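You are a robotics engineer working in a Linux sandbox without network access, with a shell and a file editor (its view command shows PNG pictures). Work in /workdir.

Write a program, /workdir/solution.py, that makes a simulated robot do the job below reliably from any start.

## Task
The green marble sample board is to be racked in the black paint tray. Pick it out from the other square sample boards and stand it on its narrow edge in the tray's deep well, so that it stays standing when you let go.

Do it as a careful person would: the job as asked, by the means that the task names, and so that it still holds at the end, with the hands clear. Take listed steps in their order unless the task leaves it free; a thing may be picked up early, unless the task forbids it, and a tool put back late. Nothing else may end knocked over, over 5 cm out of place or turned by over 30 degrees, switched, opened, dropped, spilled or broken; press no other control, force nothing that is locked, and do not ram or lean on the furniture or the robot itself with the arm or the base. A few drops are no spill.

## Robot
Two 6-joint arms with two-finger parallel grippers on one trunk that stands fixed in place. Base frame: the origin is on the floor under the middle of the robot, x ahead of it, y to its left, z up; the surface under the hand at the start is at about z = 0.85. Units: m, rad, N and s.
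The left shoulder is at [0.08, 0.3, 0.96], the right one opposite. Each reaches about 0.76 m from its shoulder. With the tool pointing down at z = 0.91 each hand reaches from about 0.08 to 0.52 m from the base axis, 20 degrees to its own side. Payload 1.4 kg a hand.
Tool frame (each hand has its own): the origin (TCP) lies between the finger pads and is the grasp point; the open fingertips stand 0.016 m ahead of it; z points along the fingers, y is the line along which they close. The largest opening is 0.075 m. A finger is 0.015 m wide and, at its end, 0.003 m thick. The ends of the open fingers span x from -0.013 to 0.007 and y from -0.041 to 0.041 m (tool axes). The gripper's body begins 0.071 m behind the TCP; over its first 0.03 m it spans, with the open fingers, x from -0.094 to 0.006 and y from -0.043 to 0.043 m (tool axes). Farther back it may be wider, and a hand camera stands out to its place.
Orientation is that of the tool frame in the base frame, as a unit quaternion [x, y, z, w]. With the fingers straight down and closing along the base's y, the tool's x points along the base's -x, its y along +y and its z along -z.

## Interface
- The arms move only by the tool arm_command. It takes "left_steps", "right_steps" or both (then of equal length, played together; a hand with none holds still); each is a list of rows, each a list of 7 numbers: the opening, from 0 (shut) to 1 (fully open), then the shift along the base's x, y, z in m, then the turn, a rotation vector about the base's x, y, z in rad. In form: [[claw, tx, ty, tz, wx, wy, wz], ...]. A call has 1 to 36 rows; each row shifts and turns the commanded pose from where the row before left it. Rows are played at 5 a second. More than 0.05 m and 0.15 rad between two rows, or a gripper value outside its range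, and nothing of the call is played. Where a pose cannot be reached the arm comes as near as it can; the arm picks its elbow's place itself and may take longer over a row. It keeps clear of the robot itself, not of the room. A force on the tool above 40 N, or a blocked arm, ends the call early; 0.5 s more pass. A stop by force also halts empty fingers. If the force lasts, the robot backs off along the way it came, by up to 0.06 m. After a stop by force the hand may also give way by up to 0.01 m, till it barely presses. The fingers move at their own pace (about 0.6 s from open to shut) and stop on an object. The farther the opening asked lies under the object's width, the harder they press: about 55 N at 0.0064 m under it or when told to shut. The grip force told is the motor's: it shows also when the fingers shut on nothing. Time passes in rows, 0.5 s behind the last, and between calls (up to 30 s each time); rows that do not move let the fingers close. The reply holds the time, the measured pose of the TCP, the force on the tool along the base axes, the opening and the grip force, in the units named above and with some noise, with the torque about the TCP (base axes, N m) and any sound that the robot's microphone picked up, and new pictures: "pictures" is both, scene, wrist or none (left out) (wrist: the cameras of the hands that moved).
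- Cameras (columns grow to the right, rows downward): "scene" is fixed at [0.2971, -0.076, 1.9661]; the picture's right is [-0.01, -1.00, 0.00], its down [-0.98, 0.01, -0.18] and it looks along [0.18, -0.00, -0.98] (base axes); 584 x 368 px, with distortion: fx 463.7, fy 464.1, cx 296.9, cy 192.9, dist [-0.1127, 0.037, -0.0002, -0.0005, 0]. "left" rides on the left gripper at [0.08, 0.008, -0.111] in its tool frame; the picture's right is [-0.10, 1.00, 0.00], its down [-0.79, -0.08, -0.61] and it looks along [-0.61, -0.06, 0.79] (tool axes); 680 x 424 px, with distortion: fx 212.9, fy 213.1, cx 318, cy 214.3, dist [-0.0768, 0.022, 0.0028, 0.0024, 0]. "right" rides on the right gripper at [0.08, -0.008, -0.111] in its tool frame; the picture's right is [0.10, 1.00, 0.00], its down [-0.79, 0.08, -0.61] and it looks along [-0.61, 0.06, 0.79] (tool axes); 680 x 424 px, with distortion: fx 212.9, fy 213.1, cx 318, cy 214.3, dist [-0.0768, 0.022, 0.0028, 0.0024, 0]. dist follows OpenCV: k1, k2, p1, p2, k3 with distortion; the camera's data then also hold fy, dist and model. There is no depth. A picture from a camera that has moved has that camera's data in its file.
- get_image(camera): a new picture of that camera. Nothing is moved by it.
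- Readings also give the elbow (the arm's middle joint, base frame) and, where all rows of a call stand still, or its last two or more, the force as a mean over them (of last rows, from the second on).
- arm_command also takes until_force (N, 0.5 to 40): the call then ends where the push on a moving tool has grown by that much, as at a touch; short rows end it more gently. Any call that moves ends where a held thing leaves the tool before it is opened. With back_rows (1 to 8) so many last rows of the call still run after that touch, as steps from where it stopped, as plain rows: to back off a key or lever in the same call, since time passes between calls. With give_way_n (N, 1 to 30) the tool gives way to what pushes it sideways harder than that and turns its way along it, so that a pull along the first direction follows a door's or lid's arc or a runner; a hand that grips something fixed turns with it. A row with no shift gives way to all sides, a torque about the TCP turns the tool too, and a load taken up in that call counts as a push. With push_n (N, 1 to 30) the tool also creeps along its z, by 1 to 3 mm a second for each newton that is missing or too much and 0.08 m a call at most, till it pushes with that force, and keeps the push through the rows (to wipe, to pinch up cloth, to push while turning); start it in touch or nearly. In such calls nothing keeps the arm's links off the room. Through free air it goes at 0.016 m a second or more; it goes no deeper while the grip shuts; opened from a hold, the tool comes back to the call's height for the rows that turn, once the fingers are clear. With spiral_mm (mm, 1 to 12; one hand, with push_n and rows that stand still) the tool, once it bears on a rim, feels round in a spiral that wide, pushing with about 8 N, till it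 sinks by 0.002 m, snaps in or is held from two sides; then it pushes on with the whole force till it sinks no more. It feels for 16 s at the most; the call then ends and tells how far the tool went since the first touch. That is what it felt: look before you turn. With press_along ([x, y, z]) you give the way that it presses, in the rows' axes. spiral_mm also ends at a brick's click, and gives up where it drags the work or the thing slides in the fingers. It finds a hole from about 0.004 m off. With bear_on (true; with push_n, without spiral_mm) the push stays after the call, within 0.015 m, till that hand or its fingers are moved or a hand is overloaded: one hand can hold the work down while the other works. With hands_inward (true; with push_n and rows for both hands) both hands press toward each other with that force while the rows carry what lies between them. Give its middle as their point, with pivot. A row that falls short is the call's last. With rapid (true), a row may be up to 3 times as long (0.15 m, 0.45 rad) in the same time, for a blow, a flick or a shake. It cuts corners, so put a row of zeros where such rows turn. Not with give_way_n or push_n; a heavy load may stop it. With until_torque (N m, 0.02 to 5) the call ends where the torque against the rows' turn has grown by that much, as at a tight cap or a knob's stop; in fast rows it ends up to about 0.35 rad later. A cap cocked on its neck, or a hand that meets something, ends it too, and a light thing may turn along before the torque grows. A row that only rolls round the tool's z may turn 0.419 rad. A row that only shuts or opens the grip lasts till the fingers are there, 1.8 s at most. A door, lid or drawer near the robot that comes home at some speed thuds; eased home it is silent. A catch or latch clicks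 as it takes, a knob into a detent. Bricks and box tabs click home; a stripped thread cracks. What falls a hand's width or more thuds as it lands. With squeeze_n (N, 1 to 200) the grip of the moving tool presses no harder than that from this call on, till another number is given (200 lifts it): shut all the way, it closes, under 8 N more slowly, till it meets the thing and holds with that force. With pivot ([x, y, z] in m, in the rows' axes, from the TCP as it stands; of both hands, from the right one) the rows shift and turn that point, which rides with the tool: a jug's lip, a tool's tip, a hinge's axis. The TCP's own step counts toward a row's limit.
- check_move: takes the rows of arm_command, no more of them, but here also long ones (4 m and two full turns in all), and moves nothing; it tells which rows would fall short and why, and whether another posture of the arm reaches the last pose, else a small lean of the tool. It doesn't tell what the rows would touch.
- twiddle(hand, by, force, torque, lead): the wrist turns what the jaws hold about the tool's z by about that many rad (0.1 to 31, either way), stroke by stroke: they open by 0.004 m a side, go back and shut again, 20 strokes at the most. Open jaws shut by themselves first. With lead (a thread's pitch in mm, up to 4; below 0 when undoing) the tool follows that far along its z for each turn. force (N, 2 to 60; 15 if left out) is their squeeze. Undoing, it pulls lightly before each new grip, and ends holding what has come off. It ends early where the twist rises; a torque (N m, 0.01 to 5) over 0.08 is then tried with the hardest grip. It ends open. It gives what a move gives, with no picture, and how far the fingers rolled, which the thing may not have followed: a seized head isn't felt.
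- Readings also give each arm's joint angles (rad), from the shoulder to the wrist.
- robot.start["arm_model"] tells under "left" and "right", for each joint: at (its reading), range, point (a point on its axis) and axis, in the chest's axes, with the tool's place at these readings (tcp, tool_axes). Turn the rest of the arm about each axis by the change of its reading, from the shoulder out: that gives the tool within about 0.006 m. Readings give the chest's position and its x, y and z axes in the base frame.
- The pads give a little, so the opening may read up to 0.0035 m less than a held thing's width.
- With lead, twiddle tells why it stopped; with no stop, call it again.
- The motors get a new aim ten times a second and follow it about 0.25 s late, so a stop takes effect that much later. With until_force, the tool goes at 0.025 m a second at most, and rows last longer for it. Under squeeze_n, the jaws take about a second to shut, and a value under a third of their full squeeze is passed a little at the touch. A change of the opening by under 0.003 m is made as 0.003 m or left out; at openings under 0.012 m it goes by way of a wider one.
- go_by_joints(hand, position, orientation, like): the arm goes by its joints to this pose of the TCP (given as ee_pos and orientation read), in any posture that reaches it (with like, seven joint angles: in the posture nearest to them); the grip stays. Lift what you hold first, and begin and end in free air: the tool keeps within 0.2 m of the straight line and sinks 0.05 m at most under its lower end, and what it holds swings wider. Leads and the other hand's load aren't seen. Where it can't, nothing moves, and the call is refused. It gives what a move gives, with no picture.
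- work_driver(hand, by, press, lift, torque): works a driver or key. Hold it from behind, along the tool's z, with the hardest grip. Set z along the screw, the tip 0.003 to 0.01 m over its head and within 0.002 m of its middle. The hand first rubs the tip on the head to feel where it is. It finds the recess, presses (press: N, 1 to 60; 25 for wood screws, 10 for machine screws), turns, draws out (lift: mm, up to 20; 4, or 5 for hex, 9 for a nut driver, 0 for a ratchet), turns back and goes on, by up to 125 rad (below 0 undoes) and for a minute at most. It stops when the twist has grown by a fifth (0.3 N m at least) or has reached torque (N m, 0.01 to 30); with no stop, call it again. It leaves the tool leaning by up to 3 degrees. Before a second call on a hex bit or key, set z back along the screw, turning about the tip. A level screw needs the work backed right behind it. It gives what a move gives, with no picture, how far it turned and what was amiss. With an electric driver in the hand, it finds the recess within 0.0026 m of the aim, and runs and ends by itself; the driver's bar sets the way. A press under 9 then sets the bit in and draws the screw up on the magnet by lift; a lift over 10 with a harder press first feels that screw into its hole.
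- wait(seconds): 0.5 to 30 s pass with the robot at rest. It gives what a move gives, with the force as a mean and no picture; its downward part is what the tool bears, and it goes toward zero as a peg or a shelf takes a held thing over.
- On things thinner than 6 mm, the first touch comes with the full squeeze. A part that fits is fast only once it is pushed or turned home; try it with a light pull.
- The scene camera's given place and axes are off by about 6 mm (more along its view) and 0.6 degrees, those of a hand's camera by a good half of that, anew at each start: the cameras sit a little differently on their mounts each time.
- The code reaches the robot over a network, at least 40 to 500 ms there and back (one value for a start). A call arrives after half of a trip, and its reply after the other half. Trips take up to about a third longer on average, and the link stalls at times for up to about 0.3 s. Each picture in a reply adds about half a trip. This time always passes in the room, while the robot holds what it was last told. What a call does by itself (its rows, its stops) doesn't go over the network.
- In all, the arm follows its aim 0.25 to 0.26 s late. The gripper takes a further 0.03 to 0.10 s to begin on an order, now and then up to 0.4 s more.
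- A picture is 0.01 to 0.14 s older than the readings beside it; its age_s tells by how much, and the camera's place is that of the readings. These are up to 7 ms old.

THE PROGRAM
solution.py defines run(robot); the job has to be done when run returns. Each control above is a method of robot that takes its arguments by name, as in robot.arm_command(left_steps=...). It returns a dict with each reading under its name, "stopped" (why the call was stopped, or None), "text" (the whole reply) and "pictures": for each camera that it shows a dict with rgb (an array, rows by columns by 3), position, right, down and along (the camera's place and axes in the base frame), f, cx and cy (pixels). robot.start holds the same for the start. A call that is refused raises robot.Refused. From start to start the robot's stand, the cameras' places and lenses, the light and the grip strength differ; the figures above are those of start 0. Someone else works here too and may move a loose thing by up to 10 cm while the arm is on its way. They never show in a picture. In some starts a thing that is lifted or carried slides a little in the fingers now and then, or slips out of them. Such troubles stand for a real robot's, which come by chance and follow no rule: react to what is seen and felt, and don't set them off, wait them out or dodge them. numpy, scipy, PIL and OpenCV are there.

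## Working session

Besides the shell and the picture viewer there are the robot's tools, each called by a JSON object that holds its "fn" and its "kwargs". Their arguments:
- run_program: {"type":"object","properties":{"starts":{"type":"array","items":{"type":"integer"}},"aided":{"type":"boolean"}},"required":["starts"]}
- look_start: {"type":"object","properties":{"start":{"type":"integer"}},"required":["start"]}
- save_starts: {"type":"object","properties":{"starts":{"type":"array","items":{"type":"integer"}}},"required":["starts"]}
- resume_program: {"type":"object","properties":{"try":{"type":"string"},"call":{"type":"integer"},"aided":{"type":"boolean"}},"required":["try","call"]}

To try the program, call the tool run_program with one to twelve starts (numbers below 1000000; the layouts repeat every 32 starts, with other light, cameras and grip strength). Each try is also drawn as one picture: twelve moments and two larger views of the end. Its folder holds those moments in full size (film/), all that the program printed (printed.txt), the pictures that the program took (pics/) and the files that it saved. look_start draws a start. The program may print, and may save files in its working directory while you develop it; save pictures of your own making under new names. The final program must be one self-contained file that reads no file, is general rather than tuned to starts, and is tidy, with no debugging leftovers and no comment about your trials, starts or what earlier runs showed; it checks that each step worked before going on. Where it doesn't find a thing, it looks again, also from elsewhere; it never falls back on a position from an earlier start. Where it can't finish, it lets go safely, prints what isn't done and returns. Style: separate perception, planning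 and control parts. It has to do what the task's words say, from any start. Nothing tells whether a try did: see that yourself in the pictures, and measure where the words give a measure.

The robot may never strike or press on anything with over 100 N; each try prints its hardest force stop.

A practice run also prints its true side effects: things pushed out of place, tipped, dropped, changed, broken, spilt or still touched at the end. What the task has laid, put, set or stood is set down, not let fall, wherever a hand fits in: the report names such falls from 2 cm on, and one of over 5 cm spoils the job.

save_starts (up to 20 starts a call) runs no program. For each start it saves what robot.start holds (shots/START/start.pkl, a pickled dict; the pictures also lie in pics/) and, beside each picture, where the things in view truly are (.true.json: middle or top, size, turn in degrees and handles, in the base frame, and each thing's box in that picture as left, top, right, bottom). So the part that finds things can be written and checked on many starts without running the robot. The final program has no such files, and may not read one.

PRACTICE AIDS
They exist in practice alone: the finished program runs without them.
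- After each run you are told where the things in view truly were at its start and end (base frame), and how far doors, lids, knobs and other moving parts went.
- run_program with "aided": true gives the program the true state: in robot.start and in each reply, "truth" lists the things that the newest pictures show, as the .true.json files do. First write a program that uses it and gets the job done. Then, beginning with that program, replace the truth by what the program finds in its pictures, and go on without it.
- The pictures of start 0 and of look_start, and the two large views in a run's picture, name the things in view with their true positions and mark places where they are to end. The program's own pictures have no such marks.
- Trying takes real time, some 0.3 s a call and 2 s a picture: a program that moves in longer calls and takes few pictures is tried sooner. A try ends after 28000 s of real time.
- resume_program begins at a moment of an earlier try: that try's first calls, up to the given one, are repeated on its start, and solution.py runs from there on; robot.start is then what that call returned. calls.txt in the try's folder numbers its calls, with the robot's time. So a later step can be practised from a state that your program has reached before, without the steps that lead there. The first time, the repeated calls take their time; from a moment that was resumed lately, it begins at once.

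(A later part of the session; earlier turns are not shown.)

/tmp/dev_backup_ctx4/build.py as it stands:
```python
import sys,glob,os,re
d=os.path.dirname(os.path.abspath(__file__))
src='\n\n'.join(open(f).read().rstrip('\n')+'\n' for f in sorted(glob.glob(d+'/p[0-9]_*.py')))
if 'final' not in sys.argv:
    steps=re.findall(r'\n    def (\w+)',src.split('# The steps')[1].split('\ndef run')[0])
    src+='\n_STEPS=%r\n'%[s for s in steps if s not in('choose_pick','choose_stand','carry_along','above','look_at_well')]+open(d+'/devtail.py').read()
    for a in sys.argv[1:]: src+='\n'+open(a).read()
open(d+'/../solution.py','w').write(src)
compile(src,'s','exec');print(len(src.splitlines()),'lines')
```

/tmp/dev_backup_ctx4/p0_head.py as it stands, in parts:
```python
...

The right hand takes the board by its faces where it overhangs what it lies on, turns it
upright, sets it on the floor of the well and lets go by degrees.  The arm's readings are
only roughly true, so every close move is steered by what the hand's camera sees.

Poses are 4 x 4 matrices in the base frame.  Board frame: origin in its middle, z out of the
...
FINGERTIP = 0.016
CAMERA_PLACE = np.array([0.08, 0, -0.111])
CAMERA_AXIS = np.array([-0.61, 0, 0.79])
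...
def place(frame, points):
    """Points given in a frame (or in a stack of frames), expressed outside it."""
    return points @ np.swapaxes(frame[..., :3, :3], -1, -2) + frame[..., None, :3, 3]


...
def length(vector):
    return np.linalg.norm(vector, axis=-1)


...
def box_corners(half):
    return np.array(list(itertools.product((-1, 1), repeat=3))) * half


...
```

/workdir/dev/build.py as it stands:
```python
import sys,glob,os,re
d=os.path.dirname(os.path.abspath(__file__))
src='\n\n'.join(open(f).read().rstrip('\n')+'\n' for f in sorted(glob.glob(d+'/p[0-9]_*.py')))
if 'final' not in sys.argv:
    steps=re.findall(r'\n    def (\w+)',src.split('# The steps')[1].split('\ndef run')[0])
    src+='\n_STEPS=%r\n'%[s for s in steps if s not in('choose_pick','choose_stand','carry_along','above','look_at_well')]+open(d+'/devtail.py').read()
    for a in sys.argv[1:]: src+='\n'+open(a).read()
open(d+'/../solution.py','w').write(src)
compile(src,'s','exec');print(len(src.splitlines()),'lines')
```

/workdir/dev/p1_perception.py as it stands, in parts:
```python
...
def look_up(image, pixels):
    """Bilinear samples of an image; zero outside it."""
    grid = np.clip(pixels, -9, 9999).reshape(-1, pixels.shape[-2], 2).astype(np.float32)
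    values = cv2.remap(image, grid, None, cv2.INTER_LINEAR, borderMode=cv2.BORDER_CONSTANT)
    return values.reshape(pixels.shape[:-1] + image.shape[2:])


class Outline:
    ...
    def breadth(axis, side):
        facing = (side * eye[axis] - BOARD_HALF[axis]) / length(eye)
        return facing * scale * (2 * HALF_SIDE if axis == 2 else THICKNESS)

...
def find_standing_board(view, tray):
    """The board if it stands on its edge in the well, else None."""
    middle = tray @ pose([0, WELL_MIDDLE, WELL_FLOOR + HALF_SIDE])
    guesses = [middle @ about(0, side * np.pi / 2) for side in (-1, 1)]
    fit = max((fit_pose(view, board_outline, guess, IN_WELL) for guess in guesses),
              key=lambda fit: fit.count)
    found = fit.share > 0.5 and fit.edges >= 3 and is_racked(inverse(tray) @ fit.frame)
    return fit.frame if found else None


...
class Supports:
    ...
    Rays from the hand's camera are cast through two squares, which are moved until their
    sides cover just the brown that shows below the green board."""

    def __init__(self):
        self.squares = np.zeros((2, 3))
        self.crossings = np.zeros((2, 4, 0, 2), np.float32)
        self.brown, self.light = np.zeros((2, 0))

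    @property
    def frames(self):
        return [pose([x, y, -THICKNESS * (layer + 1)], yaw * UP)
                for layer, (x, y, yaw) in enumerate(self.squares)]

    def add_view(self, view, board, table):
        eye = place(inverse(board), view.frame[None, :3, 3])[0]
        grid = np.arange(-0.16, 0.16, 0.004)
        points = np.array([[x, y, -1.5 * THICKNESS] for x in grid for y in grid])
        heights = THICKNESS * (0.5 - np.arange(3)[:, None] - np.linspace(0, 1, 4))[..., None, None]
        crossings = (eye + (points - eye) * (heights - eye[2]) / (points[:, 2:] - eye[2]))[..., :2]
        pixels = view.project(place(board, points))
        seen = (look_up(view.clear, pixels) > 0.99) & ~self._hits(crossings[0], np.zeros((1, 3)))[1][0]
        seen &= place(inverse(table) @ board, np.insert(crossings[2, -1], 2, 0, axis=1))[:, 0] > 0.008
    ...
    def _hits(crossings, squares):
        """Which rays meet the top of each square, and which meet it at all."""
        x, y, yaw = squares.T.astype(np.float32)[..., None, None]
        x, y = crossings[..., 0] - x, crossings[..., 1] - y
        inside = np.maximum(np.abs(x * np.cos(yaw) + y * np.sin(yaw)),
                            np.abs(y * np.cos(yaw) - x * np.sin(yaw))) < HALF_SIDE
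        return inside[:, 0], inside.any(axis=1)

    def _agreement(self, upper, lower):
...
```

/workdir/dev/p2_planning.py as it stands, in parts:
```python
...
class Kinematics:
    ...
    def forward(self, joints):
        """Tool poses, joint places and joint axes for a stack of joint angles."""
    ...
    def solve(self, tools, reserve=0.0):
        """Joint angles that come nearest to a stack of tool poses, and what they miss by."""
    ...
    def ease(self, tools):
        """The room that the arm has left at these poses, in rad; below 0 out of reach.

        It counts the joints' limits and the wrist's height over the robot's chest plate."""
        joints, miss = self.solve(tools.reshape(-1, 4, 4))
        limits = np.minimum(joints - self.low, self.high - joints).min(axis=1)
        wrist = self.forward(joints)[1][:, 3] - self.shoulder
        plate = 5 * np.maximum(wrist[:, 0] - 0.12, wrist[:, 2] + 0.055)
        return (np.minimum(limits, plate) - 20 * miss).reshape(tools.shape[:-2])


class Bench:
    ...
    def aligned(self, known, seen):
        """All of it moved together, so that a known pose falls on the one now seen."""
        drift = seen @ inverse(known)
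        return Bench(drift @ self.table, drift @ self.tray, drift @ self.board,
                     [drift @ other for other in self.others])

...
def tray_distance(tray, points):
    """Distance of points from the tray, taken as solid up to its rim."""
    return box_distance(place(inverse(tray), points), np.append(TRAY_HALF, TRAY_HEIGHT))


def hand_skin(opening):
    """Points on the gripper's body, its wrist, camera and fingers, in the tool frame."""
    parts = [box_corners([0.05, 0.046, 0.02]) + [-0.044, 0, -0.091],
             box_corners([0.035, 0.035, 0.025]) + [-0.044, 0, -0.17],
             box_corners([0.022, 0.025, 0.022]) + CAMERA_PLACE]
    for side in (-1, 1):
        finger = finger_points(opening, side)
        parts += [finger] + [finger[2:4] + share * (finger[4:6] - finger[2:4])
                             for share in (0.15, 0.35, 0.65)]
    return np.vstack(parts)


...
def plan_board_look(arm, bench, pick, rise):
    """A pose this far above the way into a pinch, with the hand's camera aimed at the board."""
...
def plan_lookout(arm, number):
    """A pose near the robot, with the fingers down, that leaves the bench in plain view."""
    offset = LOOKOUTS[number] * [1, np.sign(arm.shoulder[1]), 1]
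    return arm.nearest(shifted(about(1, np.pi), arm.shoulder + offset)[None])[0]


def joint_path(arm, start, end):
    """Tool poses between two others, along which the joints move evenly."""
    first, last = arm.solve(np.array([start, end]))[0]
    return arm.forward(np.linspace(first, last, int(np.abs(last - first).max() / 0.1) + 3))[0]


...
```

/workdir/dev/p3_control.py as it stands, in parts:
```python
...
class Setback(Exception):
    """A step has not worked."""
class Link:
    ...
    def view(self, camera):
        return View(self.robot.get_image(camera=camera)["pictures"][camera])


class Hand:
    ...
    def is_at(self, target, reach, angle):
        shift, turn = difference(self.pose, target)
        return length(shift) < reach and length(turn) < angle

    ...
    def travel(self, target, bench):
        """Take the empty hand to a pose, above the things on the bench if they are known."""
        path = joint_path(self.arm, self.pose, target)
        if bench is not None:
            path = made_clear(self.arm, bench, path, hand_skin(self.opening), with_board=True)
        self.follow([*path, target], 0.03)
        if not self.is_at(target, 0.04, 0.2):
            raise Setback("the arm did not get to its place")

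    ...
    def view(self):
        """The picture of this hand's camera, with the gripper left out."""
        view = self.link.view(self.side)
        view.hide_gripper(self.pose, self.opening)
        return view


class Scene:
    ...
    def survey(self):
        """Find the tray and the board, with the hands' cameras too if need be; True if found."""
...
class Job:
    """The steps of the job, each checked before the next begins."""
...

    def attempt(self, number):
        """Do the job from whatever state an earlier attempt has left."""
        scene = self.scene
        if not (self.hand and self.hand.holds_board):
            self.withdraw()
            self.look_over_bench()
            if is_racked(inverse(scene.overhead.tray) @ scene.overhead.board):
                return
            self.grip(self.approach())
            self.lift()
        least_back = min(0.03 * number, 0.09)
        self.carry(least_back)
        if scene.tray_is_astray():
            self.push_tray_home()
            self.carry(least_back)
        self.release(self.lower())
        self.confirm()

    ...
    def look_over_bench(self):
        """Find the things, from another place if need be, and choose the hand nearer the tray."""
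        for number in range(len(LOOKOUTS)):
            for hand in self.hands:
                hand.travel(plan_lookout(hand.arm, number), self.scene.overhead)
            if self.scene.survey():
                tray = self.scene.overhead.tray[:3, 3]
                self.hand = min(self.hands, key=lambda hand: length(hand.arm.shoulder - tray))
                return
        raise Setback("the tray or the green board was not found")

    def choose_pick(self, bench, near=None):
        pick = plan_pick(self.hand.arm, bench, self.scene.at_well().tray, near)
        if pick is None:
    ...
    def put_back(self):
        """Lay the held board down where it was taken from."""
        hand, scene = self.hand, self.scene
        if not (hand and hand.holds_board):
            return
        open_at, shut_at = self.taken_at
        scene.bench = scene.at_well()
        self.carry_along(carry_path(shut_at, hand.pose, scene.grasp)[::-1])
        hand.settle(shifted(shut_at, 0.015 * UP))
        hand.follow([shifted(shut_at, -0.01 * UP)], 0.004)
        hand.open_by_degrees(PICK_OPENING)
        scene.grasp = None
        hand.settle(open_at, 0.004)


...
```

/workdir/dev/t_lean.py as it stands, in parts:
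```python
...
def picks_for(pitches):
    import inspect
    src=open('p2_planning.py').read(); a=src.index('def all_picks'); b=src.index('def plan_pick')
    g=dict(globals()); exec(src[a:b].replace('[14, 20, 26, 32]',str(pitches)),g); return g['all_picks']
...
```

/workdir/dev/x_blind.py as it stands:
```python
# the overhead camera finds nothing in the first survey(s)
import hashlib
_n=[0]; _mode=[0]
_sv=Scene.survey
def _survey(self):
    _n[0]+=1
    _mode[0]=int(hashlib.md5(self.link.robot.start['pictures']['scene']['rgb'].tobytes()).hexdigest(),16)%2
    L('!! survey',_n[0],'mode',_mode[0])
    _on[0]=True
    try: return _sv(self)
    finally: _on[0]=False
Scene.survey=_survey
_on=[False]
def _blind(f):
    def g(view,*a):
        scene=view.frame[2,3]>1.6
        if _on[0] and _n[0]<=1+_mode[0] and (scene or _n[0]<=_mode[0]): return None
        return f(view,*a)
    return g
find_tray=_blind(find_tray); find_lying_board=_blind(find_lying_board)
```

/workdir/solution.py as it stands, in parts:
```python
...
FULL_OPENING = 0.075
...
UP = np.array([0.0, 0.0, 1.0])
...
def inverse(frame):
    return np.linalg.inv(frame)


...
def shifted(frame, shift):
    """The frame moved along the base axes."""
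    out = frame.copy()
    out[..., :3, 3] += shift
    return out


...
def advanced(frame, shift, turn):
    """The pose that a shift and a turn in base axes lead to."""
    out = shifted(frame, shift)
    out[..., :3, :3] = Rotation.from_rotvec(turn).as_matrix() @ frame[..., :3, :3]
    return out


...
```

```bash
cd /workdir/dev; python3 - <<'EOF'
def sub(path, old, new):
    s=open(path).read()
    assert s.count(old)==1, (path, old, s.count(old))
    open(path,'w').write(s.replace(old,new))

sub('p0_head.py', '''The right hand takes the board by its faces where it overhangs what it lies on, turns it
upright, sets it on the floor of the well and lets go by degrees.  The arm's readings are
only roughly true, so every close move is steered by what the hand's camera sees.
''', '''The hand nearer the tray takes the board by its faces where it overhangs what it lies on,
turns it upright, sets it on the floor of the well and lets go by degrees.  The arm's
readings are only roughly true, so every close move is steered by the hand's camera.
''')
sub('p1_perception.py', "found = fit.share > 0.5 and fit.edges >= 3 and is_racked", "found = fit.share > 0.65 and fit.edges >= 3 and is_racked")

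sub('p2_planning.py', '''        It counts the joints' limits and the wrist's height over the robot's chest plate."""
        joints, miss = self.solve(tools.reshape(-1, 4, 4))
        limits = np.minimum(joints - self.low, self.high - joints).min(axis=1)
        wrist = self.forward(joints)[1][:, 3] - self.shoulder
        plate = 5 * np.maximum(wrist[:, 0] - 0.12, wrist[:, 2] + 0.055)
        return (np.minimum(limits, plate) - 20 * miss).reshape(tools.shape[:-2])
''', '''        It counts the joints' limits and how far wrist and gripper keep from the chest plate."""
        joints, miss = self.solve(tools.reshape(-1, 4, 4))
        reached, points, _ = self.forward(joints)
        wrist = points[:, 3] - self.shoulder
        gripper = place(reached, GRIPPER_ROOT[None])[:, 0] - self.shoulder
        room = np.min([np.minimum(joints - self.low, self.high - joints).min(axis=1),
                       5 * np.maximum(wrist[:, 0] - 0.12, wrist[:, 2] + 0.055),
                       10 * np.maximum(gripper[:, 0], gripper[:, 2] - 0.1)], axis=0)
        return (room - 20 * miss).reshape(tools.shape[:-2])
''')
sub('p2_planning.py', "box_corners([0.035, 0.035, 0.025]) + [-0.044, 0, -0.17],", "box_corners([0.035, 0.035, 0.025]) + GRIPPER_ROOT,")
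sub('p0_head.py', "CAMERA_PLACE = ", "GRIPPER_ROOT = np.array([-0.044, 0, -0.17])\nCAMERA_PLACE = ")

sub('p3_control.py', '''        path = joint_path(self.arm, self.pose, target)
''', '''        if self.is_at(target, 0.01, 0.1):
            return
        path = joint_path(self.arm, self.pose, target)
''')
sub('p3_control.py', '''            if self.scene.survey():
                tray = self.scene.overhead.tray[:3, 3]
                self.hand = min(self.hands, key=lambda hand: length(hand.arm.shoulder - tray))
                return
        raise Setback("the tray or the green board was not found")
''', '''            if self.scene.survey():
                break
        else:
            raise Setback("the tray or the green board was not found")
        tray = self.scene.overhead.tray[:3, 3]
        self.hand, idle = sorted(self.hands, key=lambda hand: length(hand.arm.shoulder - tray))
        idle.travel(plan_lookout(idle.arm, 0), self.scene.overhead)
''')
sub('p3_control.py', '''    def attempt(self, number):
''', '''    @property
    def is_carrying(self):
        return self.scene.grasp is not None and self.hand.holds_board

    def attempt(self, number):
''')
sub('p3_control.py', "        if not (self.hand and self.hand.holds_board):\n", "        if not self.is_carrying:\n")
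sub('p3_control.py', "        if not (hand and hand.holds_board):\n", "        if not self.is_carrying:\n")
EOF
awk 'length>100 {print FILENAME":"FNR": "$0}' p*.py; python3 t_plan.py | cut -c1-200; cp p2_planning.py /tmp/new_p2.py; mkdir -p /tmp/o/dev; cp old4/p*.py lib.py t_plan.py /tmp/o/dev; ln -sfn /workdir/shots /tmp/o/shots; cd /tmp/o/dev; python3 t_plan.py > /tmp/o/old.txt; cd /workdir/dev; python3 t_plan.py > /tmp/o/new.txt; diff <(sed 's/ [0-9.]*$//' /tmp/o/old.txt) <(sed 's/ [0-9.]*$//' /tmp/o/new.txt)
```

```text
p1_perception.py:126:             face, other = (first, second) if breadth(*first) >= breadth(*second) else (second, first)
p1_perception.py:202:     offset = steps[best] + 0.25 * np.clip((after - before) / (2 * at - before - after + 1e-9), -1, 1)
p1_perception.py:261:         inside, rim, around = distance < 0, np.abs(distance + 0.005) < 0.005, np.abs(distance - 0.008) < 0.006
p1_perception.py:364:         seen = (look_up(view.clear, pixels) > 0.99) & ~self._hits(crossings[0], np.zeros((1, 3)))[1][0]
p1_perception.py:365:         seen &= place(inverse(table) @ board, np.insert(crossings[2, -1], 2, 0, axis=1))[:, 0] > 0.008
p1_perception.py:367:         self.crossings = np.concatenate([self.crossings, crossings[1:, :, seen].astype(np.float32)], axis=2)
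p1_perception.py:400:                 score = self._agreement(*[tried if k == layer else squares[k:k + 1] for k in range(2)])
p2_planning.py:236:     usable[usable] = tray_distance(tray, place(tools[usable], hand_skin(FULL_OPENING))).min(1) > 0.01
p2_planning.py:239:         ease[usable] = np.minimum(arm.ease(tools[usable]), arm.ease(shifted(tools[usable], 0.04 * UP)))
p3_control.py:177:         return self.overhead.aligned(self.overhead.board, advanced(self.overhead.board, *self.drift))
p3_control.py:362:             above, low = (plan_board_look(hand.arm, scene.bench, pick, rise) for rise in (0.07, 0.025))
0 [0.51  0.1   0.895] [ 0.6  -0.3   0.85] ['[ 280 -420  990] yaw-9 pitchnan', '[ 316 -215 1028] yaw16 pitch86']
  [0, 0, 0] [-40 -43   9] yaw30 pitch14 | [-49 -55  11] yaw30 pitch14 0.032 0.3 | [0.    0.079] yaw-0 pitch60 0.61 | yaw-0 pitch53 0.43 | back 0.0 yaw-0 pitch53 5.6
  [0.1, 0, 0.02] [-45 -16  10] yaw50 pitch14 | [-51 -51  11] yaw40 pitch14 0.032 0.51 | [0.    0.079] yaw0 pitch40 0.95 | yaw0 pitch33 0.75 | back 0.03 yaw0 pitch40 4.3
  [0.07, 0.07, 0.02] [-45 -16  10] yaw50 pitch14 | [-51 -51  11] yaw40 pitch14 0.032 0.51 | [0.    0.079] yaw0 pitch40 0.96 | yaw0 pitch33 0.82 | back 0.03 yaw0 pitch40 3.7
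  [0, 0.1, 0] [-40 -55   9] yaw30 pitch14 | [-49 -55  11] yaw30 pitch14 0.032 0.3 | [-0.018  0.079] yaw-0 pitch60 0.52 | yaw-0 pitch53 0.3 | back 0.0 yaw-0 pitch53 4.2
  [-0.06, 0.07, -0.02] [-35  40   8] yaw40 pitch14 | [-61  -7  14] yaw30 pitch14 0.02 0.32 | [0.    0.079] yaw-0 pitch60 0.6 | yaw-0 pitch53 0.38 | back 0.03 yaw-0 pitch60 3.8
  [0.07, -0.07, 0.025] [-45 -28  10] yaw50 pitch14 | [-54 -52  12] yaw50 pitch14 0.029 0.56 | [0.    0.079] yaw0 pitch50 0.67 | yaw0 pitch43 0.46 | back 0.03 yaw0 pitch50 3.9
2 [0.46  0.25  0.895] [ 0.55 -0.15  0.85] ['[ 280 -420  990] yaw-17 pitch90', '[ 316 -216 1028] yaw16 pitch86']
  [0, 0, 0] [-40 -43   9] yaw30 pitch14 | [-49 -55  11] yaw30 pitch14 0.032 0.32 | [0.    0.079] yaw-0 pitch60 0.5 | yaw-0 pitch53 0.26 | back 0.0 yaw-0 pitch53 5.0
  [0.1, 0, 0.02] [-45 -16  10] yaw50 pitch14 | [-51 -51  11] yaw40 pitch14 0.032 0.36 | [0.    0.079] yaw0 pitch40 0.85 | yaw0 pitch33 0.58 | back 0.03 yaw0 pitch40 3.9
  [0.07, 0.07, 0.02] [-40 -44  10] yaw50 pitch14 | [-49 -56  12] yaw50 pitch14 0.029 0.3 | [-0.018  0.079] yaw-0 pitch40 0.79 | yaw-0 pitch33 0.55 | back 0.03 yaw-0 pitch40 4.6
  [0, 0.1, 0] [-46 -14  10] yaw30 pitch14 | [-52 -50  11] yaw30 pitch14 0.032 0.31 | [0.    0.079] yaw0 pitch30 0.84 | yaw0 pitch30 0.83 | back 0.08 yaw0 pitch30 4.8
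  [-0.06, 0.07, -0.02] [-38  28   9] yaw40 pitch14 | [-51 -15   9] yaw40 pitch26 0.023 0.53 | [0.    0.079] yaw-0 pitch50 0.74 | yaw-0 pitch50 0.25 | back 0.04 yaw-0 pitch50 4.6
  [0.07, -0.07, 0.025] [-41 -32  10] yaw40 pitch14 | [-47 -56  11] yaw40 pitch14 0.032 0.3 | [0.    0.079] yaw-0 pitch50 0.71 | yaw-0 pitch43 0.52 | back 0.0 yaw-0 pitch43 6.1
5 [0.41  0.1   0.895] [ 0.5  -0.3   0.85] ['[ 280 -420  990] yaw80 pitch90', '[ 316 -215 1028] yaw16 pitch86']
  [0, 0, 0] [-38 -30   8] yaw20 pitch14 | [-47 -54  10] yaw20 pitch14 0.035 0.33 | [0.    0.079] yaw-0 pitch70 0.51 | yaw-0 pitch63 0.3 | back 0.0 yaw-0 pitch63 5.8
  [0.1, 0, 0.02] [-40 -43   9] yaw30 pitch14 | [-49 -55  11] yaw30 pitch14 0.032 0.31 | [0.    0.079] yaw-0 pitch60 0.52 | yaw-0 pitch53 0.3 | back 0.0 yaw-0 pitch53 4.2
  [0.07, 0.07, 0.02] [-40 -43   9] yaw30 pitch14 | [-49 -55  11] yaw30 pitch14 0.032 0.31 | [0.    0.079] yaw-0 pitch60 0.52 | yaw-0 pitch53 0.29 | back 0.0 yaw-0 pitch53 4.5
  [0, 0.1, 0] [-37  29   8] yaw30 pitch14 | [-49 -55  11] yaw30 pitch14 0.032 0.31 | [0.    0.079] yaw-0 pitch60 0.67 | yaw-0 pitch60 0.26 | back 0.0 yaw-0 pitch60 3.9
  [-0.06, 0.07, -0.02] [-37  41   8] yaw30 pitch14 | [-59  -6  13] yaw20 pitch14 0.023 0.36 | [0.    0.079] yaw-0 pitch70 0.5 | yaw-0 pitch63 0.26 | back 0.0 yaw-0 pitch63 3.6
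  [0.07, -0.07, 0.025] [-40 -43   9] yaw30 pitch14 | [-49 -55  11] yaw30 pitch14 0.032 0.31 | [0.    0.079] yaw-0 pitch60 0.61 | yaw-0 pitch53 0.41 | back 0.0 yaw-0 pitch53 4.1/workdir/dev/t_plan.py:9: RuntimeWarning: invalid value encountered in arcsin
  z=T[:3,2]; return f"yaw{np.degrees(np.arctan2(z[1],z[0])):.0f} pitch{np.degrees(np.arcsin(-z[2])):.0f}"
/tmp/o/dev/t_plan.py:9: RuntimeWarning: invalid value encountered in arcsin
  z=T[:3,2]; return f"yaw{np.degrees(np.arctan2(z[1],z[0])):.0f} pitch{np.degrees(np.arcsin(-z[2])):.0f}"
/workdir/dev/t_plan.py:9: RuntimeWarning: invalid value encountered in arcsin
  z=T[:3,2]; return f"yaw{np.degrees(np.arctan2(z[1],z[0])):.0f} pitch{np.degrees(np.arcsin(-z[2])):.0f}"
```

```bash
cd /workdir/dev; python3 - <<'EOF'
def sub(path, old, new):
    s=open(path).read()
    assert s.count(old)==1, (path, old, s.count(old))
    open(path,'w').write(s.replace(old,new))
P1,P2,P3='p1_perception.py','p2_planning.py','p3_control.py'
sub(P1,"            face, other = (first, second) if breadth(*first) >= breadth(*second) else (second, first)\n",
       "            face, other = sorted((first, second), key=lambda face: -breadth(*face))\n")
sub(P1,"    offset = steps[best] + 0.25 * np.clip((after - before) / (2 * at - before - after + 1e-9), -1, 1)\n",
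       "    between = np.clip((after - before) / (2 * at - before - after + 1e-9), -1, 1)\n    offset = steps[best] + 0.25 * between\n")
sub(P1,"        inside, rim, around = distance < 0, np.abs(distance + 0.005) < 0.005, np.abs(distance - 0.008) < 0.006\n",
       "        inside = distance < 0\n        rim, around = np.abs(distance + 0.005) < 0.005, np.abs(distance - 0.008) < 0.006\n")
sub(P1,'''        seen = (look_up(view.clear, pixels) > 0.99) & ~self._hits(crossings[0], np.zeros((1, 3)))[1][0]
        seen &= place(inverse(table) @ board, np.insert(crossings[2, -1], 2, 0, axis=1))[:, 0] > 0.008
        brightness = look_up(view.rgb, pixels).mean(axis=1)
        self.crossings = np.concatenate([self.crossings, crossings[1:, :, seen].astype(np.float32)], axis=2)
''','''        behind_green = self._hits(crossings[0], np.zeros((1, 3)))[1][0]
        ends = place(inverse(table) @ board, np.insert(crossings[2, -1], 2, 0, axis=1))
        seen = (look_up(view.clear, pixels) > 0.99) & ~behind_green & (ends[:, 0] > 0.008)
        brightness = look_up(view.rgb, pixels).mean(axis=1)
        self.crossings = np.append(self.crossings, np.float32(crossings[1:, :, seen]), axis=2)
''')
sub(P1,"                score = self._agreement(*[tried if k == layer else squares[k:k + 1] for k in range(2)])\n",
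       "                layers = [tried if k == layer else squares[k:k + 1] for k in range(2)]\n                score = self._agreement(*layers)\n")
sub(P2,'''    usable[usable] = tray_distance(tray, place(tools[usable], hand_skin(FULL_OPENING))).min(1) > 0.01
    ease = np.full(usable.shape, -1.0)
    if usable.any():
        ease[usable] = np.minimum(arm.ease(tools[usable]), arm.ease(shifted(tools[usable], 0.04 * UP)))
''','''    skins = place(tools[usable], hand_skin(FULL_OPENING))
    usable[usable] = tray_distance(tray, skins).min(axis=1) > 0.01
    ease = np.full(usable.shape, -1.0)
    if usable.any():
        low = tools[usable]
        ease[usable] = np.minimum(arm.ease(low), arm.ease(shifted(low, 0.04 * UP)))
''')
sub(P3,"        return self.overhead.aligned(self.overhead.board, advanced(self.overhead.board, *self.drift))\n",
       "        board = self.overhead.board\n        return self.overhead.aligned(board, advanced(board, *self.drift))\n")
sub(P3,"            above, low = (plan_board_look(hand.arm, scene.bench, pick, rise) for rise in (0.07, 0.025))\n",
       "            above = plan_board_look(hand.arm, scene.bench, pick, 0.07)\n            low = plan_board_look(hand.arm, scene.bench, pick, 0.025)\n")
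EOF
awk 'length>100 {print FILENAME":"FNR": "$0}' p*.py
python3 build.py final; python3 - <<'EOF'
import ast,re
src=open('/workdir/solution.py').read()
t=ast.parse(src)
names=[]
for n in ast.walk(t):
    if isinstance(n,(ast.FunctionDef,ast.ClassDef)): names.append(n.name)
for n in t.body:
    if isinstance(n,ast.Assign):
        for x in ast.walk(n.targets[0]):
            if isinstance(x,ast.Name): names.append(x.id)
print([n for n in set(names) if len(re.findall(r'\b'+n+r'\b',src))<2 and not n.startswith('__')])
# unused locals / args
for f in ast.walk(t):
    if isinstance(f,ast.FunctionDef):
        st={x.id for x in ast.walk(f) if isinstance(x,ast.Name) and isinstance(x.ctx,ast.Store)}|{a.arg for a in f.args.args}
        ld={x.id for x in ast.walk(f) if isinstance(x,ast.Name) and isinstance(x.ctx,ast.Load)}
        u=st-ld-{'_','self'}
        if u: print(f.name,u)
EOF
cat > x_confirm.py <<'EOF'
_cf=Job.confirm; _once=[True]
def _confirm(self):
    if _once[0]:
        _once[0]=False; raise Setback('injected')
    return _cf(self)
Job.confirm=_confirm
EOF
python3 build.py x_blind.py x_confirm.py
```

```text
1445 lines
[]
1547 lines
```

{"fn": "run_program", "kwargs": {"starts": [222,223,224,225,226,227], "aided": true}}

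```text
start 222: the program ran to its end; ended at 104 s after 62 calls; force stops 0; side effects: none; picture: runs/027_start222/film.png
truly, at the start (base frame, m): green marble sample middle [0.41, 0.15, 0.895], turned -90.0 degrees; paint tray middle [0.5, -0.25, 0.882], turned -90.0 degrees; white marble sample middle [0.44, 0.15, 0.877], turned -75.0 degrees; black marble sample middle [0.45, 0.15, 0.859], turned -90.0 degrees; long stirring stick middle [0.67, 0.45, 0.854], turned -90.0 degrees; rough sample board middle [0.58, 0.64, 0.859], turned -90.0 degrees
truly, at the end (base frame, m): green marble sample middle [0.498, -0.156, 0.929], turned 179.0 degrees; paint tray middle [0.5, -0.25, 0.882], turned -90.0 degrees; white marble sample middle [0.44, 0.15, 0.877], turned -75.0 degrees; black marble sample middle [0.45, 0.15, 0.859], turned -90.0 degrees; rough sample board middle [0.58, 0.64, 0.859], turned -90.0 degrees; long stirring stick middle [0.67, 0.45, 0.854], turned -90.0 degrees
Attempt 1: the tray or the green board was not found.
Attempt 2: injected.
Done: the green board stands on its edge in the tray's well.

start 223: the program ran to its end; ended at 88 s after 52 calls; force stops 0; side effects: none; picture: runs/027_start223/film.png
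truly, at the start (base frame, m): green marble sample middle [0.41, 0.15, 0.895], turned -90.0 degrees; paint tray middle [0.5, -0.25, 0.882], turned -90.0 degrees; white marble sample middle [0.44, 0.15, 0.877], turned -75.0 degrees; black marble sample middle [0.45, 0.15, 0.859], turned -90.0 degrees; long stirring stick middle [0.67, 0.45, 0.854], turned -90.0 degrees; rough sample board middle [0.58, 0.64, 0.859], turned -90.0 degrees
truly, at the end (base frame, m): green marble sample middle [0.493, -0.153, 0.929], turned -180.0 degrees; paint tray middle [0.503, -0.25, 0.882], turned -91.0 degrees; white marble sample middle [0.444, 0.151, 0.877], turned -73.0 degrees; black marble sample middle [0.45, 0.15, 0.859], turned -90.0 degrees; rough sample board middle [0.58, 0.64, 0.859], turned -90.0 degrees; long stirring stick middle [0.67, 0.45, 0.854], turned -90.0 degrees
Attempt 1: injected.
Done: the green board stands on its edge in the tray's well.

start 224: the program ran to its end; ended at 92 s after 49 calls; force stops 0; side effects: none; picture: runs/027_start224/film.png
truly, at the start (base frame, m): green marble sample middle [0.51, 0.1, 0.895], turned -90.0 degrees; paint tray middle [0.6, -0.3, 0.882], turned -90.0 degrees; white marble sample middle [0.54, 0.1, 0.877], turned -75.0 degrees; black marble sample middle [0.55, 0.1, 0.859], turned -90.0 degrees; long stirring stick middle [0.77, 0.4, 0.854], turned -90.0 degrees; rough sample board middle [0.68, 0.59, 0.859], turned -90.0 degrees
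truly, at the end (base frame, m): green marble sample middle [0.603, -0.199, 0.929], turned -180.0 degrees; paint tray middle [0.601, -0.3, 0.882], turned -90.0 degrees; white marble sample middle [0.544, 0.101, 0.877], turned -73.0 degrees; black marble sample middle [0.55, 0.1, 0.859], turned -90.0 degrees
Attempt 1: injected.
Done: the green board stands on its edge in the tray's well.

start 225: the program ran to its end; ended at 94 s after 58 calls; force stops 0; side effects: none; picture: runs/027_start225/film.png
truly, at the start (base frame, m): green marble sample middle [0.41, 0.2, 0.895], turned -90.0 degrees; paint tray middle [0.5, -0.2, 0.882], turned -90.0 degrees; white marble sample middle [0.44, 0.2, 0.877], turned -75.0 degrees; black marble sample middle [0.45, 0.2, 0.859], turned -90.0 degrees; long stirring stick middle [0.67, 0.5, 0.854], turned -90.0 degrees; rough sample board middle [0.58, 0.69, 0.859], turned -90.0 degrees
truly, at the end (base frame, m): green marble sample middle [0.503, -0.103, 0.929], turned -180.0 degrees; paint tray middle [0.5, -0.2, 0.882], turned -90.0 degrees; white marble sample middle [0.44, 0.2, 0.877], turned -75.0 degrees; black marble sample middle [0.45, 0.2, 0.859], turned -90.0 degrees; long stirring stick middle [0.67, 0.5, 0.854], turned -90.0 degrees; rough sample board middle [0.58, 0.69, 0.859], turned -90.0 degrees
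Attempt 1: the tray or the green board was not found.
Attempt 2: injected.
Done: the green board stands on its edge in the tray's well.

start 226: the program ran to its end; ended at 98 s after 55 calls; force stops 0; side effects: none; picture: runs/027_start226/film.png
truly, at the start (base frame, m): green marble sample middle [0.46, 0.25, 0.895], turned -90.0 degrees; paint tray middle [0.55, -0.15, 0.882], turned -90.0 degrees; white marble sample middle [0.49, 0.25, 0.877], turned -75.0 degrees; black marble sample middle [0.5, 0.25, 0.859], turned -90.0 degrees
truly, at the end (base frame, m): green marble sample middle [0.545, -0.052, 0.929], turned -179.0 degrees; paint tray middle [0.55, -0.15, 0.882], turned -90.0 degrees; white marble sample middle [0.49, 0.25, 0.877], turned -75.0 degrees; black marble sample middle [0.5, 0.25, 0.859], turned -90.0 degrees
Attempt 1: injected.
Done: the green board stands on its edge in the tray's well.

start 227: the program ran to its end; ended at 111 s after 65 calls; force stops 0; side effects: none; picture: runs/027_start227/film.png
truly, at the start (base frame, m): green marble sample middle [0.46, 0.15, 0.895], turned -90.0 degrees; paint tray middle [0.55, -0.25, 0.882], turned -90.0 degrees; white marble sample middle [0.49, 0.15, 0.877], turned -75.0 degrees; black marble sample middle [0.5, 0.15, 0.859], turned -90.0 degrees; long stirring stick middle [0.72, 0.45, 0.854], turned -90.0 degrees; rough sample board middle [0.63, 0.64, 0.859], turned -90.0 degrees
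truly, at the end (base frame, m): green marble sample middle [0.546, -0.153, 0.929], turned -179.0 degrees; paint tray middle [0.55, -0.25, 0.882], turned -90.0 degrees; white marble sample middle [0.493, 0.15, 0.877], turned -74.0 degrees; black marble sample middle [0.5, 0.15, 0.859], turned -90.0 degrees; rough sample board middle [0.63, 0.64, 0.859], turned -90.0 degrees
Attempt 1: injected.
Done: the green board stands on its edge in the tray's well.
```

```bash
cd /workdir/dev; mkdir -p old5; cp p*.py old5/; python3 build.py final; tail -15 ../solution.py
```

```text
1445 lines
        hand.settle(open_at, 0.004)


def run(robot):
    job = Job(robot)
    for number in range(ATTEMPTS):
        try:
            job.attempt(number)
        except Setback as setback:
            print(f"Attempt {number + 1}: {setback}.")
        else:
            print("Done: the green board stands on its edge in the tray's well.")
            return
    job.give_up()
    print("Not done: the green board has not been stood in the tray's well.")
```

{"fn": "run_program", "kwargs": {"starts": [1000,1001,1002,1003,1004,1005,1006,1007,1008,1009,1010,1011]}}

```text
start 1000: the program ran to its end; ended at 77 s after 45 calls; force stops 0; side effects: none; picture: runs/028_start1000/film.png
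truly, at the start (base frame, m): green marble sample middle [0.41, 0.2, 0.895], turned -90.0 degrees; paint tray middle [0.5, -0.2, 0.882], turned -90.0 degrees; white marble sample middle [0.44, 0.2, 0.877], turned -75.0 degrees; black marble sample middle [0.45, 0.2, 0.859], turned -90.0 degrees; long stirring stick middle [0.67, 0.5, 0.854], turned -90.0 degrees; rough sample board middle [0.58, 0.69, 0.859], turned -90.0 degrees
truly, at the end (base frame, m): green marble sample middle [0.502, -0.103, 0.929], turned -180.0 degrees; paint tray middle [0.5, -0.2, 0.882], turned -90.0 degrees; white marble sample middle [0.444, 0.201, 0.877], turned -73.0 degrees; black marble sample middle [0.45, 0.2, 0.859], turned -90.0 degrees; long stirring stick middle [0.67, 0.5, 0.854], turned -90.0 degrees; rough sample board middle [0.58, 0.69, 0.859], turned -90.0 degrees
Done: the green board stands on its edge in the tray's well.

start 1001: the program ran to its end; ended at 86 s after 45 calls; force stops 0; side effects: none; picture: runs/028_start1001/film.png
truly, at the start (base frame, m): green marble sample middle [0.46, 0.25, 0.895], turned -90.0 degrees; paint tray middle [0.55, -0.15, 0.882], turned -90.0 degrees; white marble sample middle [0.49, 0.25, 0.877], turned -75.0 degrees; black marble sample middle [0.5, 0.25, 0.859], turned -90.0 degrees
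truly, at the end (base frame, m): green marble sample middle [0.547, -0.054, 0.929], turned 180.0 degrees; paint tray middle [0.55, -0.15, 0.882], turned -90.0 degrees; white marble sample middle [0.493, 0.25, 0.877], turned -74.0 degrees; black marble sample middle [0.5, 0.25, 0.859], turned -90.0 degrees
Done: the green board stands on its edge in the tray's well.

start 1002: the program ran to its end; ended at 92 s after 48 calls; force stops 0; side effects: none; picture: runs/028_start1002/film.png
truly, at the start (base frame, m): green marble sample middle [0.46, 0.15, 0.895], turned -90.0 degrees; paint tray middle [0.55, -0.25, 0.882], turned -90.0 degrees; white marble sample middle [0.49, 0.15, 0.877], turned -75.0 degrees; black marble sample middle [0.5, 0.15, 0.859], turned -90.0 degrees; long stirring stick middle [0.72, 0.45, 0.854], turned -90.0 degrees; rough sample board middle [0.63, 0.64, 0.859], turned -90.0 degrees
truly, at the end (base frame, m): green marble sample middle [0.551, -0.153, 0.929], turned -179.0 degrees; paint tray middle [0.551, -0.25, 0.882], turned -90.0 degrees; white marble sample middle [0.49, 0.15, 0.877], turned -75.0 degrees; black marble sample middle [0.5, 0.15, 0.859], turned -90.0 degrees; rough sample board middle [0.63, 0.64, 0.859], turned -90.0 degrees
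Done: the green board stands on its edge in the tray's well.

start 1003: the program ran to its end; ended at 73 s after 40 calls; force stops 0; side effects: none; picture: runs/028_start1003/film.png
truly, at the start (base frame, m): green marble sample middle [0.46, 0.1, 0.895], turned -90.0 degrees; paint tray middle [0.55, -0.3, 0.882], turned -90.0 degrees; white marble sample middle [0.49, 0.1, 0.877], turned -75.0 degrees; black marble sample middle [0.5, 0.1, 0.859], turned -90.0 degrees; long stirring stick middle [0.72, 0.4, 0.854], turned -90.0 degrees; rough sample board middle [0.63, 0.59, 0.859], turned -90.0 degrees
truly, at the end (base frame, m): green marble sample middle [0.552, -0.203, 0.929], turned -180.0 degrees; paint tray middle [0.55, -0.3, 0.882], turned -90.0 degrees; white marble sample middle [0.49, 0.1, 0.877], turned -75.0 degrees; black marble sample middle [0.5, 0.1, 0.859], turned -90.0 degrees; rough sample board middle [0.63, 0.59, 0.859], turned -90.0 degrees
Done: the green board stands on its edge in the tray's well.

start 1004: the program ran to its end; ended at 83 s after 42 calls; force stops 0; side effects: none; picture: runs/028_start1004/film.png
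truly, at the start (base frame, m): green marble sample middle [0.41, 0.1, 0.895], turned -90.0 degrees; paint tray middle [0.5, -0.3, 0.882], turned -90.0 degrees; white marble sample middle [0.44, 0.1, 0.877], turned -75.0 degrees; black marble sample middle [0.45, 0.1, 0.859], turned -90.0 degrees; long stirring stick middle [0.67, 0.4, 0.854], turned -90.0 degrees; rough sample board middle [0.58, 0.59, 0.859], turned -90.0 degrees
truly, at the end (base frame, m): green marble sample middle [0.5, -0.203, 0.929], turned 180.0 degrees; paint tray middle [0.5, -0.3, 0.882], turned -90.0 degrees; white marble sample middle [0.44, 0.1, 0.877], turned -75.0 degrees; rough sample board middle [0.58, 0.59, 0.859], turned -90.0 degrees; black marble sample middle [0.45, 0.1, 0.859], turned -90.0 degrees; long stirring stick middle [0.67, 0.4, 0.854], turned -90.0 degrees
Done: the green board stands on its edge in the tray's well.

start 1005: the program ran to its end; ended at 75 s after 45 calls; force stops 0; side effects: none; picture: runs/028_start1005/film.png
truly, at the start (base frame, m): green marble sample middle [0.41, 0.15, 0.895], turned -90.0 degrees; paint tray middle [0.5, -0.25, 0.882], turned -90.0 degrees; white marble sample middle [0.44, 0.15, 0.877], turned -75.0 degrees; black marble sample middle [0.45, 0.15, 0.859], turned -90.0 degrees; long stirring stick middle [0.67, 0.45, 0.854], turned -90.0 degrees; rough sample board middle [0.58, 0.64, 0.859], turned -90.0 degrees
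truly, at the end (base frame, m): green marble sample middle [0.5, -0.152, 0.929], turned -179.0 degrees; paint tray middle [0.5, -0.25, 0.882], turned -90.0 degrees; white marble sample middle [0.44, 0.15, 0.877], turned -75.0 degrees; black marble sample middle [0.45, 0.15, 0.859], turned -90.0 degrees; rough sample board middle [0.58, 0.64, 0.859], turned -90.0 degrees; long stirring stick middle [0.67, 0.45, 0.854], turned -90.0 degrees
Done: the green board stands on its edge in the tray's well.

start 1006: the program ran to its end; ended at 101 s after 50 calls; force stops 0; side effects: none; picture: runs/028_start1006/film.png
truly, at the start (base frame, m): green marble sample middle [0.46, 0.25, 0.895], turned -90.0 degrees; paint tray middle [0.55, -0.15, 0.882], turned -90.0 degrees; white marble sample middle [0.49, 0.25, 0.877], turned -75.0 degrees; black marble sample middle [0.5, 0.25, 0.859], turned -90.0 degrees
truly, at the end (base frame, m): green marble sample middle [0.549, -0.052, 0.929], turned -179.0 degrees; paint tray middle [0.55, -0.15, 0.882], turned -90.0 degrees; white marble sample middle [0.49, 0.25, 0.877], turned -75.0 degrees; black marble sample middle [0.5, 0.25, 0.859], turned -90.0 degrees
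Done: the green board stands on its edge in the tray's well.

start 1007: the program ran to its end; ended at 85 s after 47 calls; force stops 0; side effects: none; picture: runs/028_start1007/film.png
truly, at the start (base frame, m): green marble sample middle [0.46, 0.15, 0.895], turned -90.0 degrees; paint tray middle [0.55, -0.25, 0.882], turned -90.0 degrees; white marble sample middle [0.49, 0.15, 0.877], turned -75.0 degrees; black marble sample middle [0.5, 0.15, 0.859], turned -90.0 degrees; long stirring stick middle [0.72, 0.45, 0.854], turned -90.0 degrees; rough sample board middle [0.63, 0.64, 0.859], turned -90.0 degrees
truly, at the end (base frame, m): green marble sample middle [0.542, -0.157, 0.929], turned 179.0 degrees; paint tray middle [0.55, -0.25, 0.882], turned -90.0 degrees; white marble sample middle [0.491, 0.15, 0.877], turned -74.0 degrees; black marble sample middle [0.5, 0.15, 0.859], turned -90.0 degrees; rough sample board middle [0.63, 0.64, 0.859], turned -90.0 degrees
Done: the green board stands on its edge in the tray's well.

start 1008: the program ran to its end; ended at 70 s after 41 calls; force stops 0; side effects: none; picture: runs/028_start1008/film.png
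truly, at the start (base frame, m): green marble sample middle [0.46, 0.1, 0.895], turned -90.0 degrees; paint tray middle [0.55, -0.3, 0.882], turned -90.0 degrees; white marble sample middle [0.49, 0.1, 0.877], turned -75.0 degrees; black marble sample middle [0.5, 0.1, 0.859], turned -90.0 degrees; long stirring stick middle [0.72, 0.4, 0.854], turned -90.0 degrees; rough sample board middle [0.63, 0.59, 0.859], turned -90.0 degrees
truly, at the end (base frame, m): green marble sample middle [0.552, -0.203, 0.929], turned -180.0 degrees; paint tray middle [0.551, -0.3, 0.882], turned -90.0 degrees; white marble sample middle [0.491, 0.1, 0.877], turned -74.0 degrees; black marble sample middle [0.5, 0.1, 0.859], turned -90.0 degrees; rough sample board middle [0.63, 0.59, 0.859], turned -90.0 degrees
Done: the green board stands on its edge in the tray's well.

start 1009: the program ran to its end; ended at 71 s after 40 calls; force stops 0; side effects: none; picture: runs/028_start1009/film.png
truly, at the start (base frame, m): green marble sample middle [0.41, 0.1, 0.895], turned -90.0 degrees; paint tray middle [0.5, -0.3, 0.882], turned -90.0 degrees; white marble sample middle [0.44, 0.1, 0.877], turned -75.0 degrees; black marble sample middle [0.45, 0.1, 0.859], turned -90.0 degrees; long stirring stick middle [0.67, 0.4, 0.854], turned -90.0 degrees; rough sample board middle [0.58, 0.59, 0.859], turned -90.0 degrees
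truly, at the end (base frame, m): green marble sample middle [0.497, -0.204, 0.929], turned 180.0 degrees; paint tray middle [0.5, -0.3, 0.882], turned -90.0 degrees; rough sample board middle [0.58, 0.59, 0.859], turned -90.0 degrees; white marble sample middle [0.442, 0.1, 0.877], turned -74.0 degrees; black marble sample middle [0.45, 0.1, 0.859], turned -90.0 degrees; long stirring stick middle [0.67, 0.4, 0.854], turned -90.0 degrees
Done: the green board stands on its edge in the tray's well.

start 1010: the program ran to its end; ended at 75 s after 44 calls; force stops 0; side effects: none; picture: runs/028_start1010/film.png
truly, at the start (base frame, m): green marble sample middle [0.41, 0.15, 0.895], turned -90.0 degrees; paint tray middle [0.5, -0.25, 0.882], turned -90.0 degrees; white marble sample middle [0.44, 0.15, 0.877], turned -75.0 degrees; black marble sample middle [0.45, 0.15, 0.859], turned -90.0 degrees; long stirring stick middle [0.67, 0.45, 0.854], turned -90.0 degrees; rough sample board middle [0.58, 0.64, 0.859], turned -90.0 degrees
truly, at the end (base frame, m): green marble sample middle [0.503, -0.151, 0.929], turned 180.0 degrees; paint tray middle [0.5, -0.25, 0.882], turned -90.0 degrees; white marble sample middle [0.44, 0.15, 0.877], turned -75.0 degrees; black marble sample middle [0.45, 0.15, 0.859], turned -90.0 degrees; rough sample board middle [0.58, 0.64, 0.859], turned -90.0 degrees; long stirring stick middle [0.67, 0.45, 0.854], turned -90.0 degrees
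Done: the green board stands on its edge in the tray's well.

start 1011: the program ran to its end; ended at 85 s after 53 calls; force stops 0; side effects: none; picture: runs/028_start1011/film.png
truly, at the start (base frame, m): green marble sample middle [0.46, 0.15, 0.895], turned -90.0 degrees; paint tray middle [0.55, -0.25, 0.882], turned -90.0 degrees; white marble sample middle [0.49, 0.15, 0.877], turned -75.0 degrees; black marble sample middle [0.5, 0.15, 0.859], turned -90.0 degrees; long stirring stick middle [0.72, 0.45, 0.854], turned -90.0 degrees; rough sample board middle [0.63, 0.64, 0.859], turned -90.0 degrees
truly, at the end (base frame, m): green marble sample middle [0.549, -0.154, 0.929], turned 180.0 degrees; paint tray middle [0.55, -0.25, 0.882], turned -90.0 degrees; white marble sample middle [0.49, 0.15, 0.877], turned -75.0 degrees; black marble sample middle [0.5, 0.15, 0.859], turned -90.0 degrees; rough sample board middle [0.63, 0.64, 0.859], turned -90.0 degrees
Done: the green board stands on its edge in the tray's well.
```

```bash
cd /workdir/dev; for p in 010 011 012 013 014 015 016 017 018 019 020 021 022 023 024 025 027; do python3 summ.py $p 2>/dev/null | grep -o "^[0-9_a-z]* \|\(withdraw\|look_over_bench\|go_to_board\|approach\|grip\)#[0-9]*:paint moved \[[^]]*\]" | tr '\n' ' ' | sed 's/[0-9]*_start//g'; echo " <- $p"; done
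```

```text
4   <- 010
0  1  2  3  5  6  7  8  9  10  11  12   <- 011
0  approach#6:paint moved [-48, -86, 0] 9  32  33  34  35  36  37  38  approach#6:paint moved [-11, 75, 0] 39  40  41   <- 012
39  approach#6:paint moved [65, 14, 0] 42  43  approach#6:paint moved [-4, 72, 0] 44  45  46  47  48  49  50  51  52   <- 013
53  54  55  approach#6:paint moved [64, -59, 0] 56  57  approach#6:paint moved [-41, -56, 0] 58  64  65  66  67  68  approach#6:paint moved [12, 71, 0] 69  approach#6:paint moved [-43, -66, 0]  <- 014
54  55  go_to_board#7:paint moved [56, 82, 0] 70  71  go_to_board#7:paint moved [-26, 95, 0] 72  73   <- 015
 <- 016
104  withdraw#32:paint moved [3, -32, 0] 105  106  107  108  go_to_board#7:paint moved [76, -54, 0] 109  go_to_board#7:paint moved [-13, -98, 0] 110  111  112  113  go_to_board#7:paint moved [-24, -82, 0] 114  go_to_board#7:paint moved [-3, 94, 0] 115   <- 017
120  121  122  123  124  125   <- 018
130  131  132  go_to_board#7:paint moved [71, -26, 0] 133  134  135   <- 019
136  137  138  139  go_to_board#7:paint moved [42, -47, 0] 140  141  142  143  144  145  146  147   <- 020
150  151  152  153  154  155  156  157  158  159  160  161   <- 021
162  163  164  165  166  167  168  169   <- 022
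200  201  202  203  204  205  206  207  208  209  210  211   <- 023
212  213  214  215   <- 024
216  217  218  219  220  221   <- 025
222  223  224  225  226  227   <- 027
```

```bash
cd /workdir/dev; cp ../solution.py final_028.py; python3 build.py
```

```text
1519 lines
```

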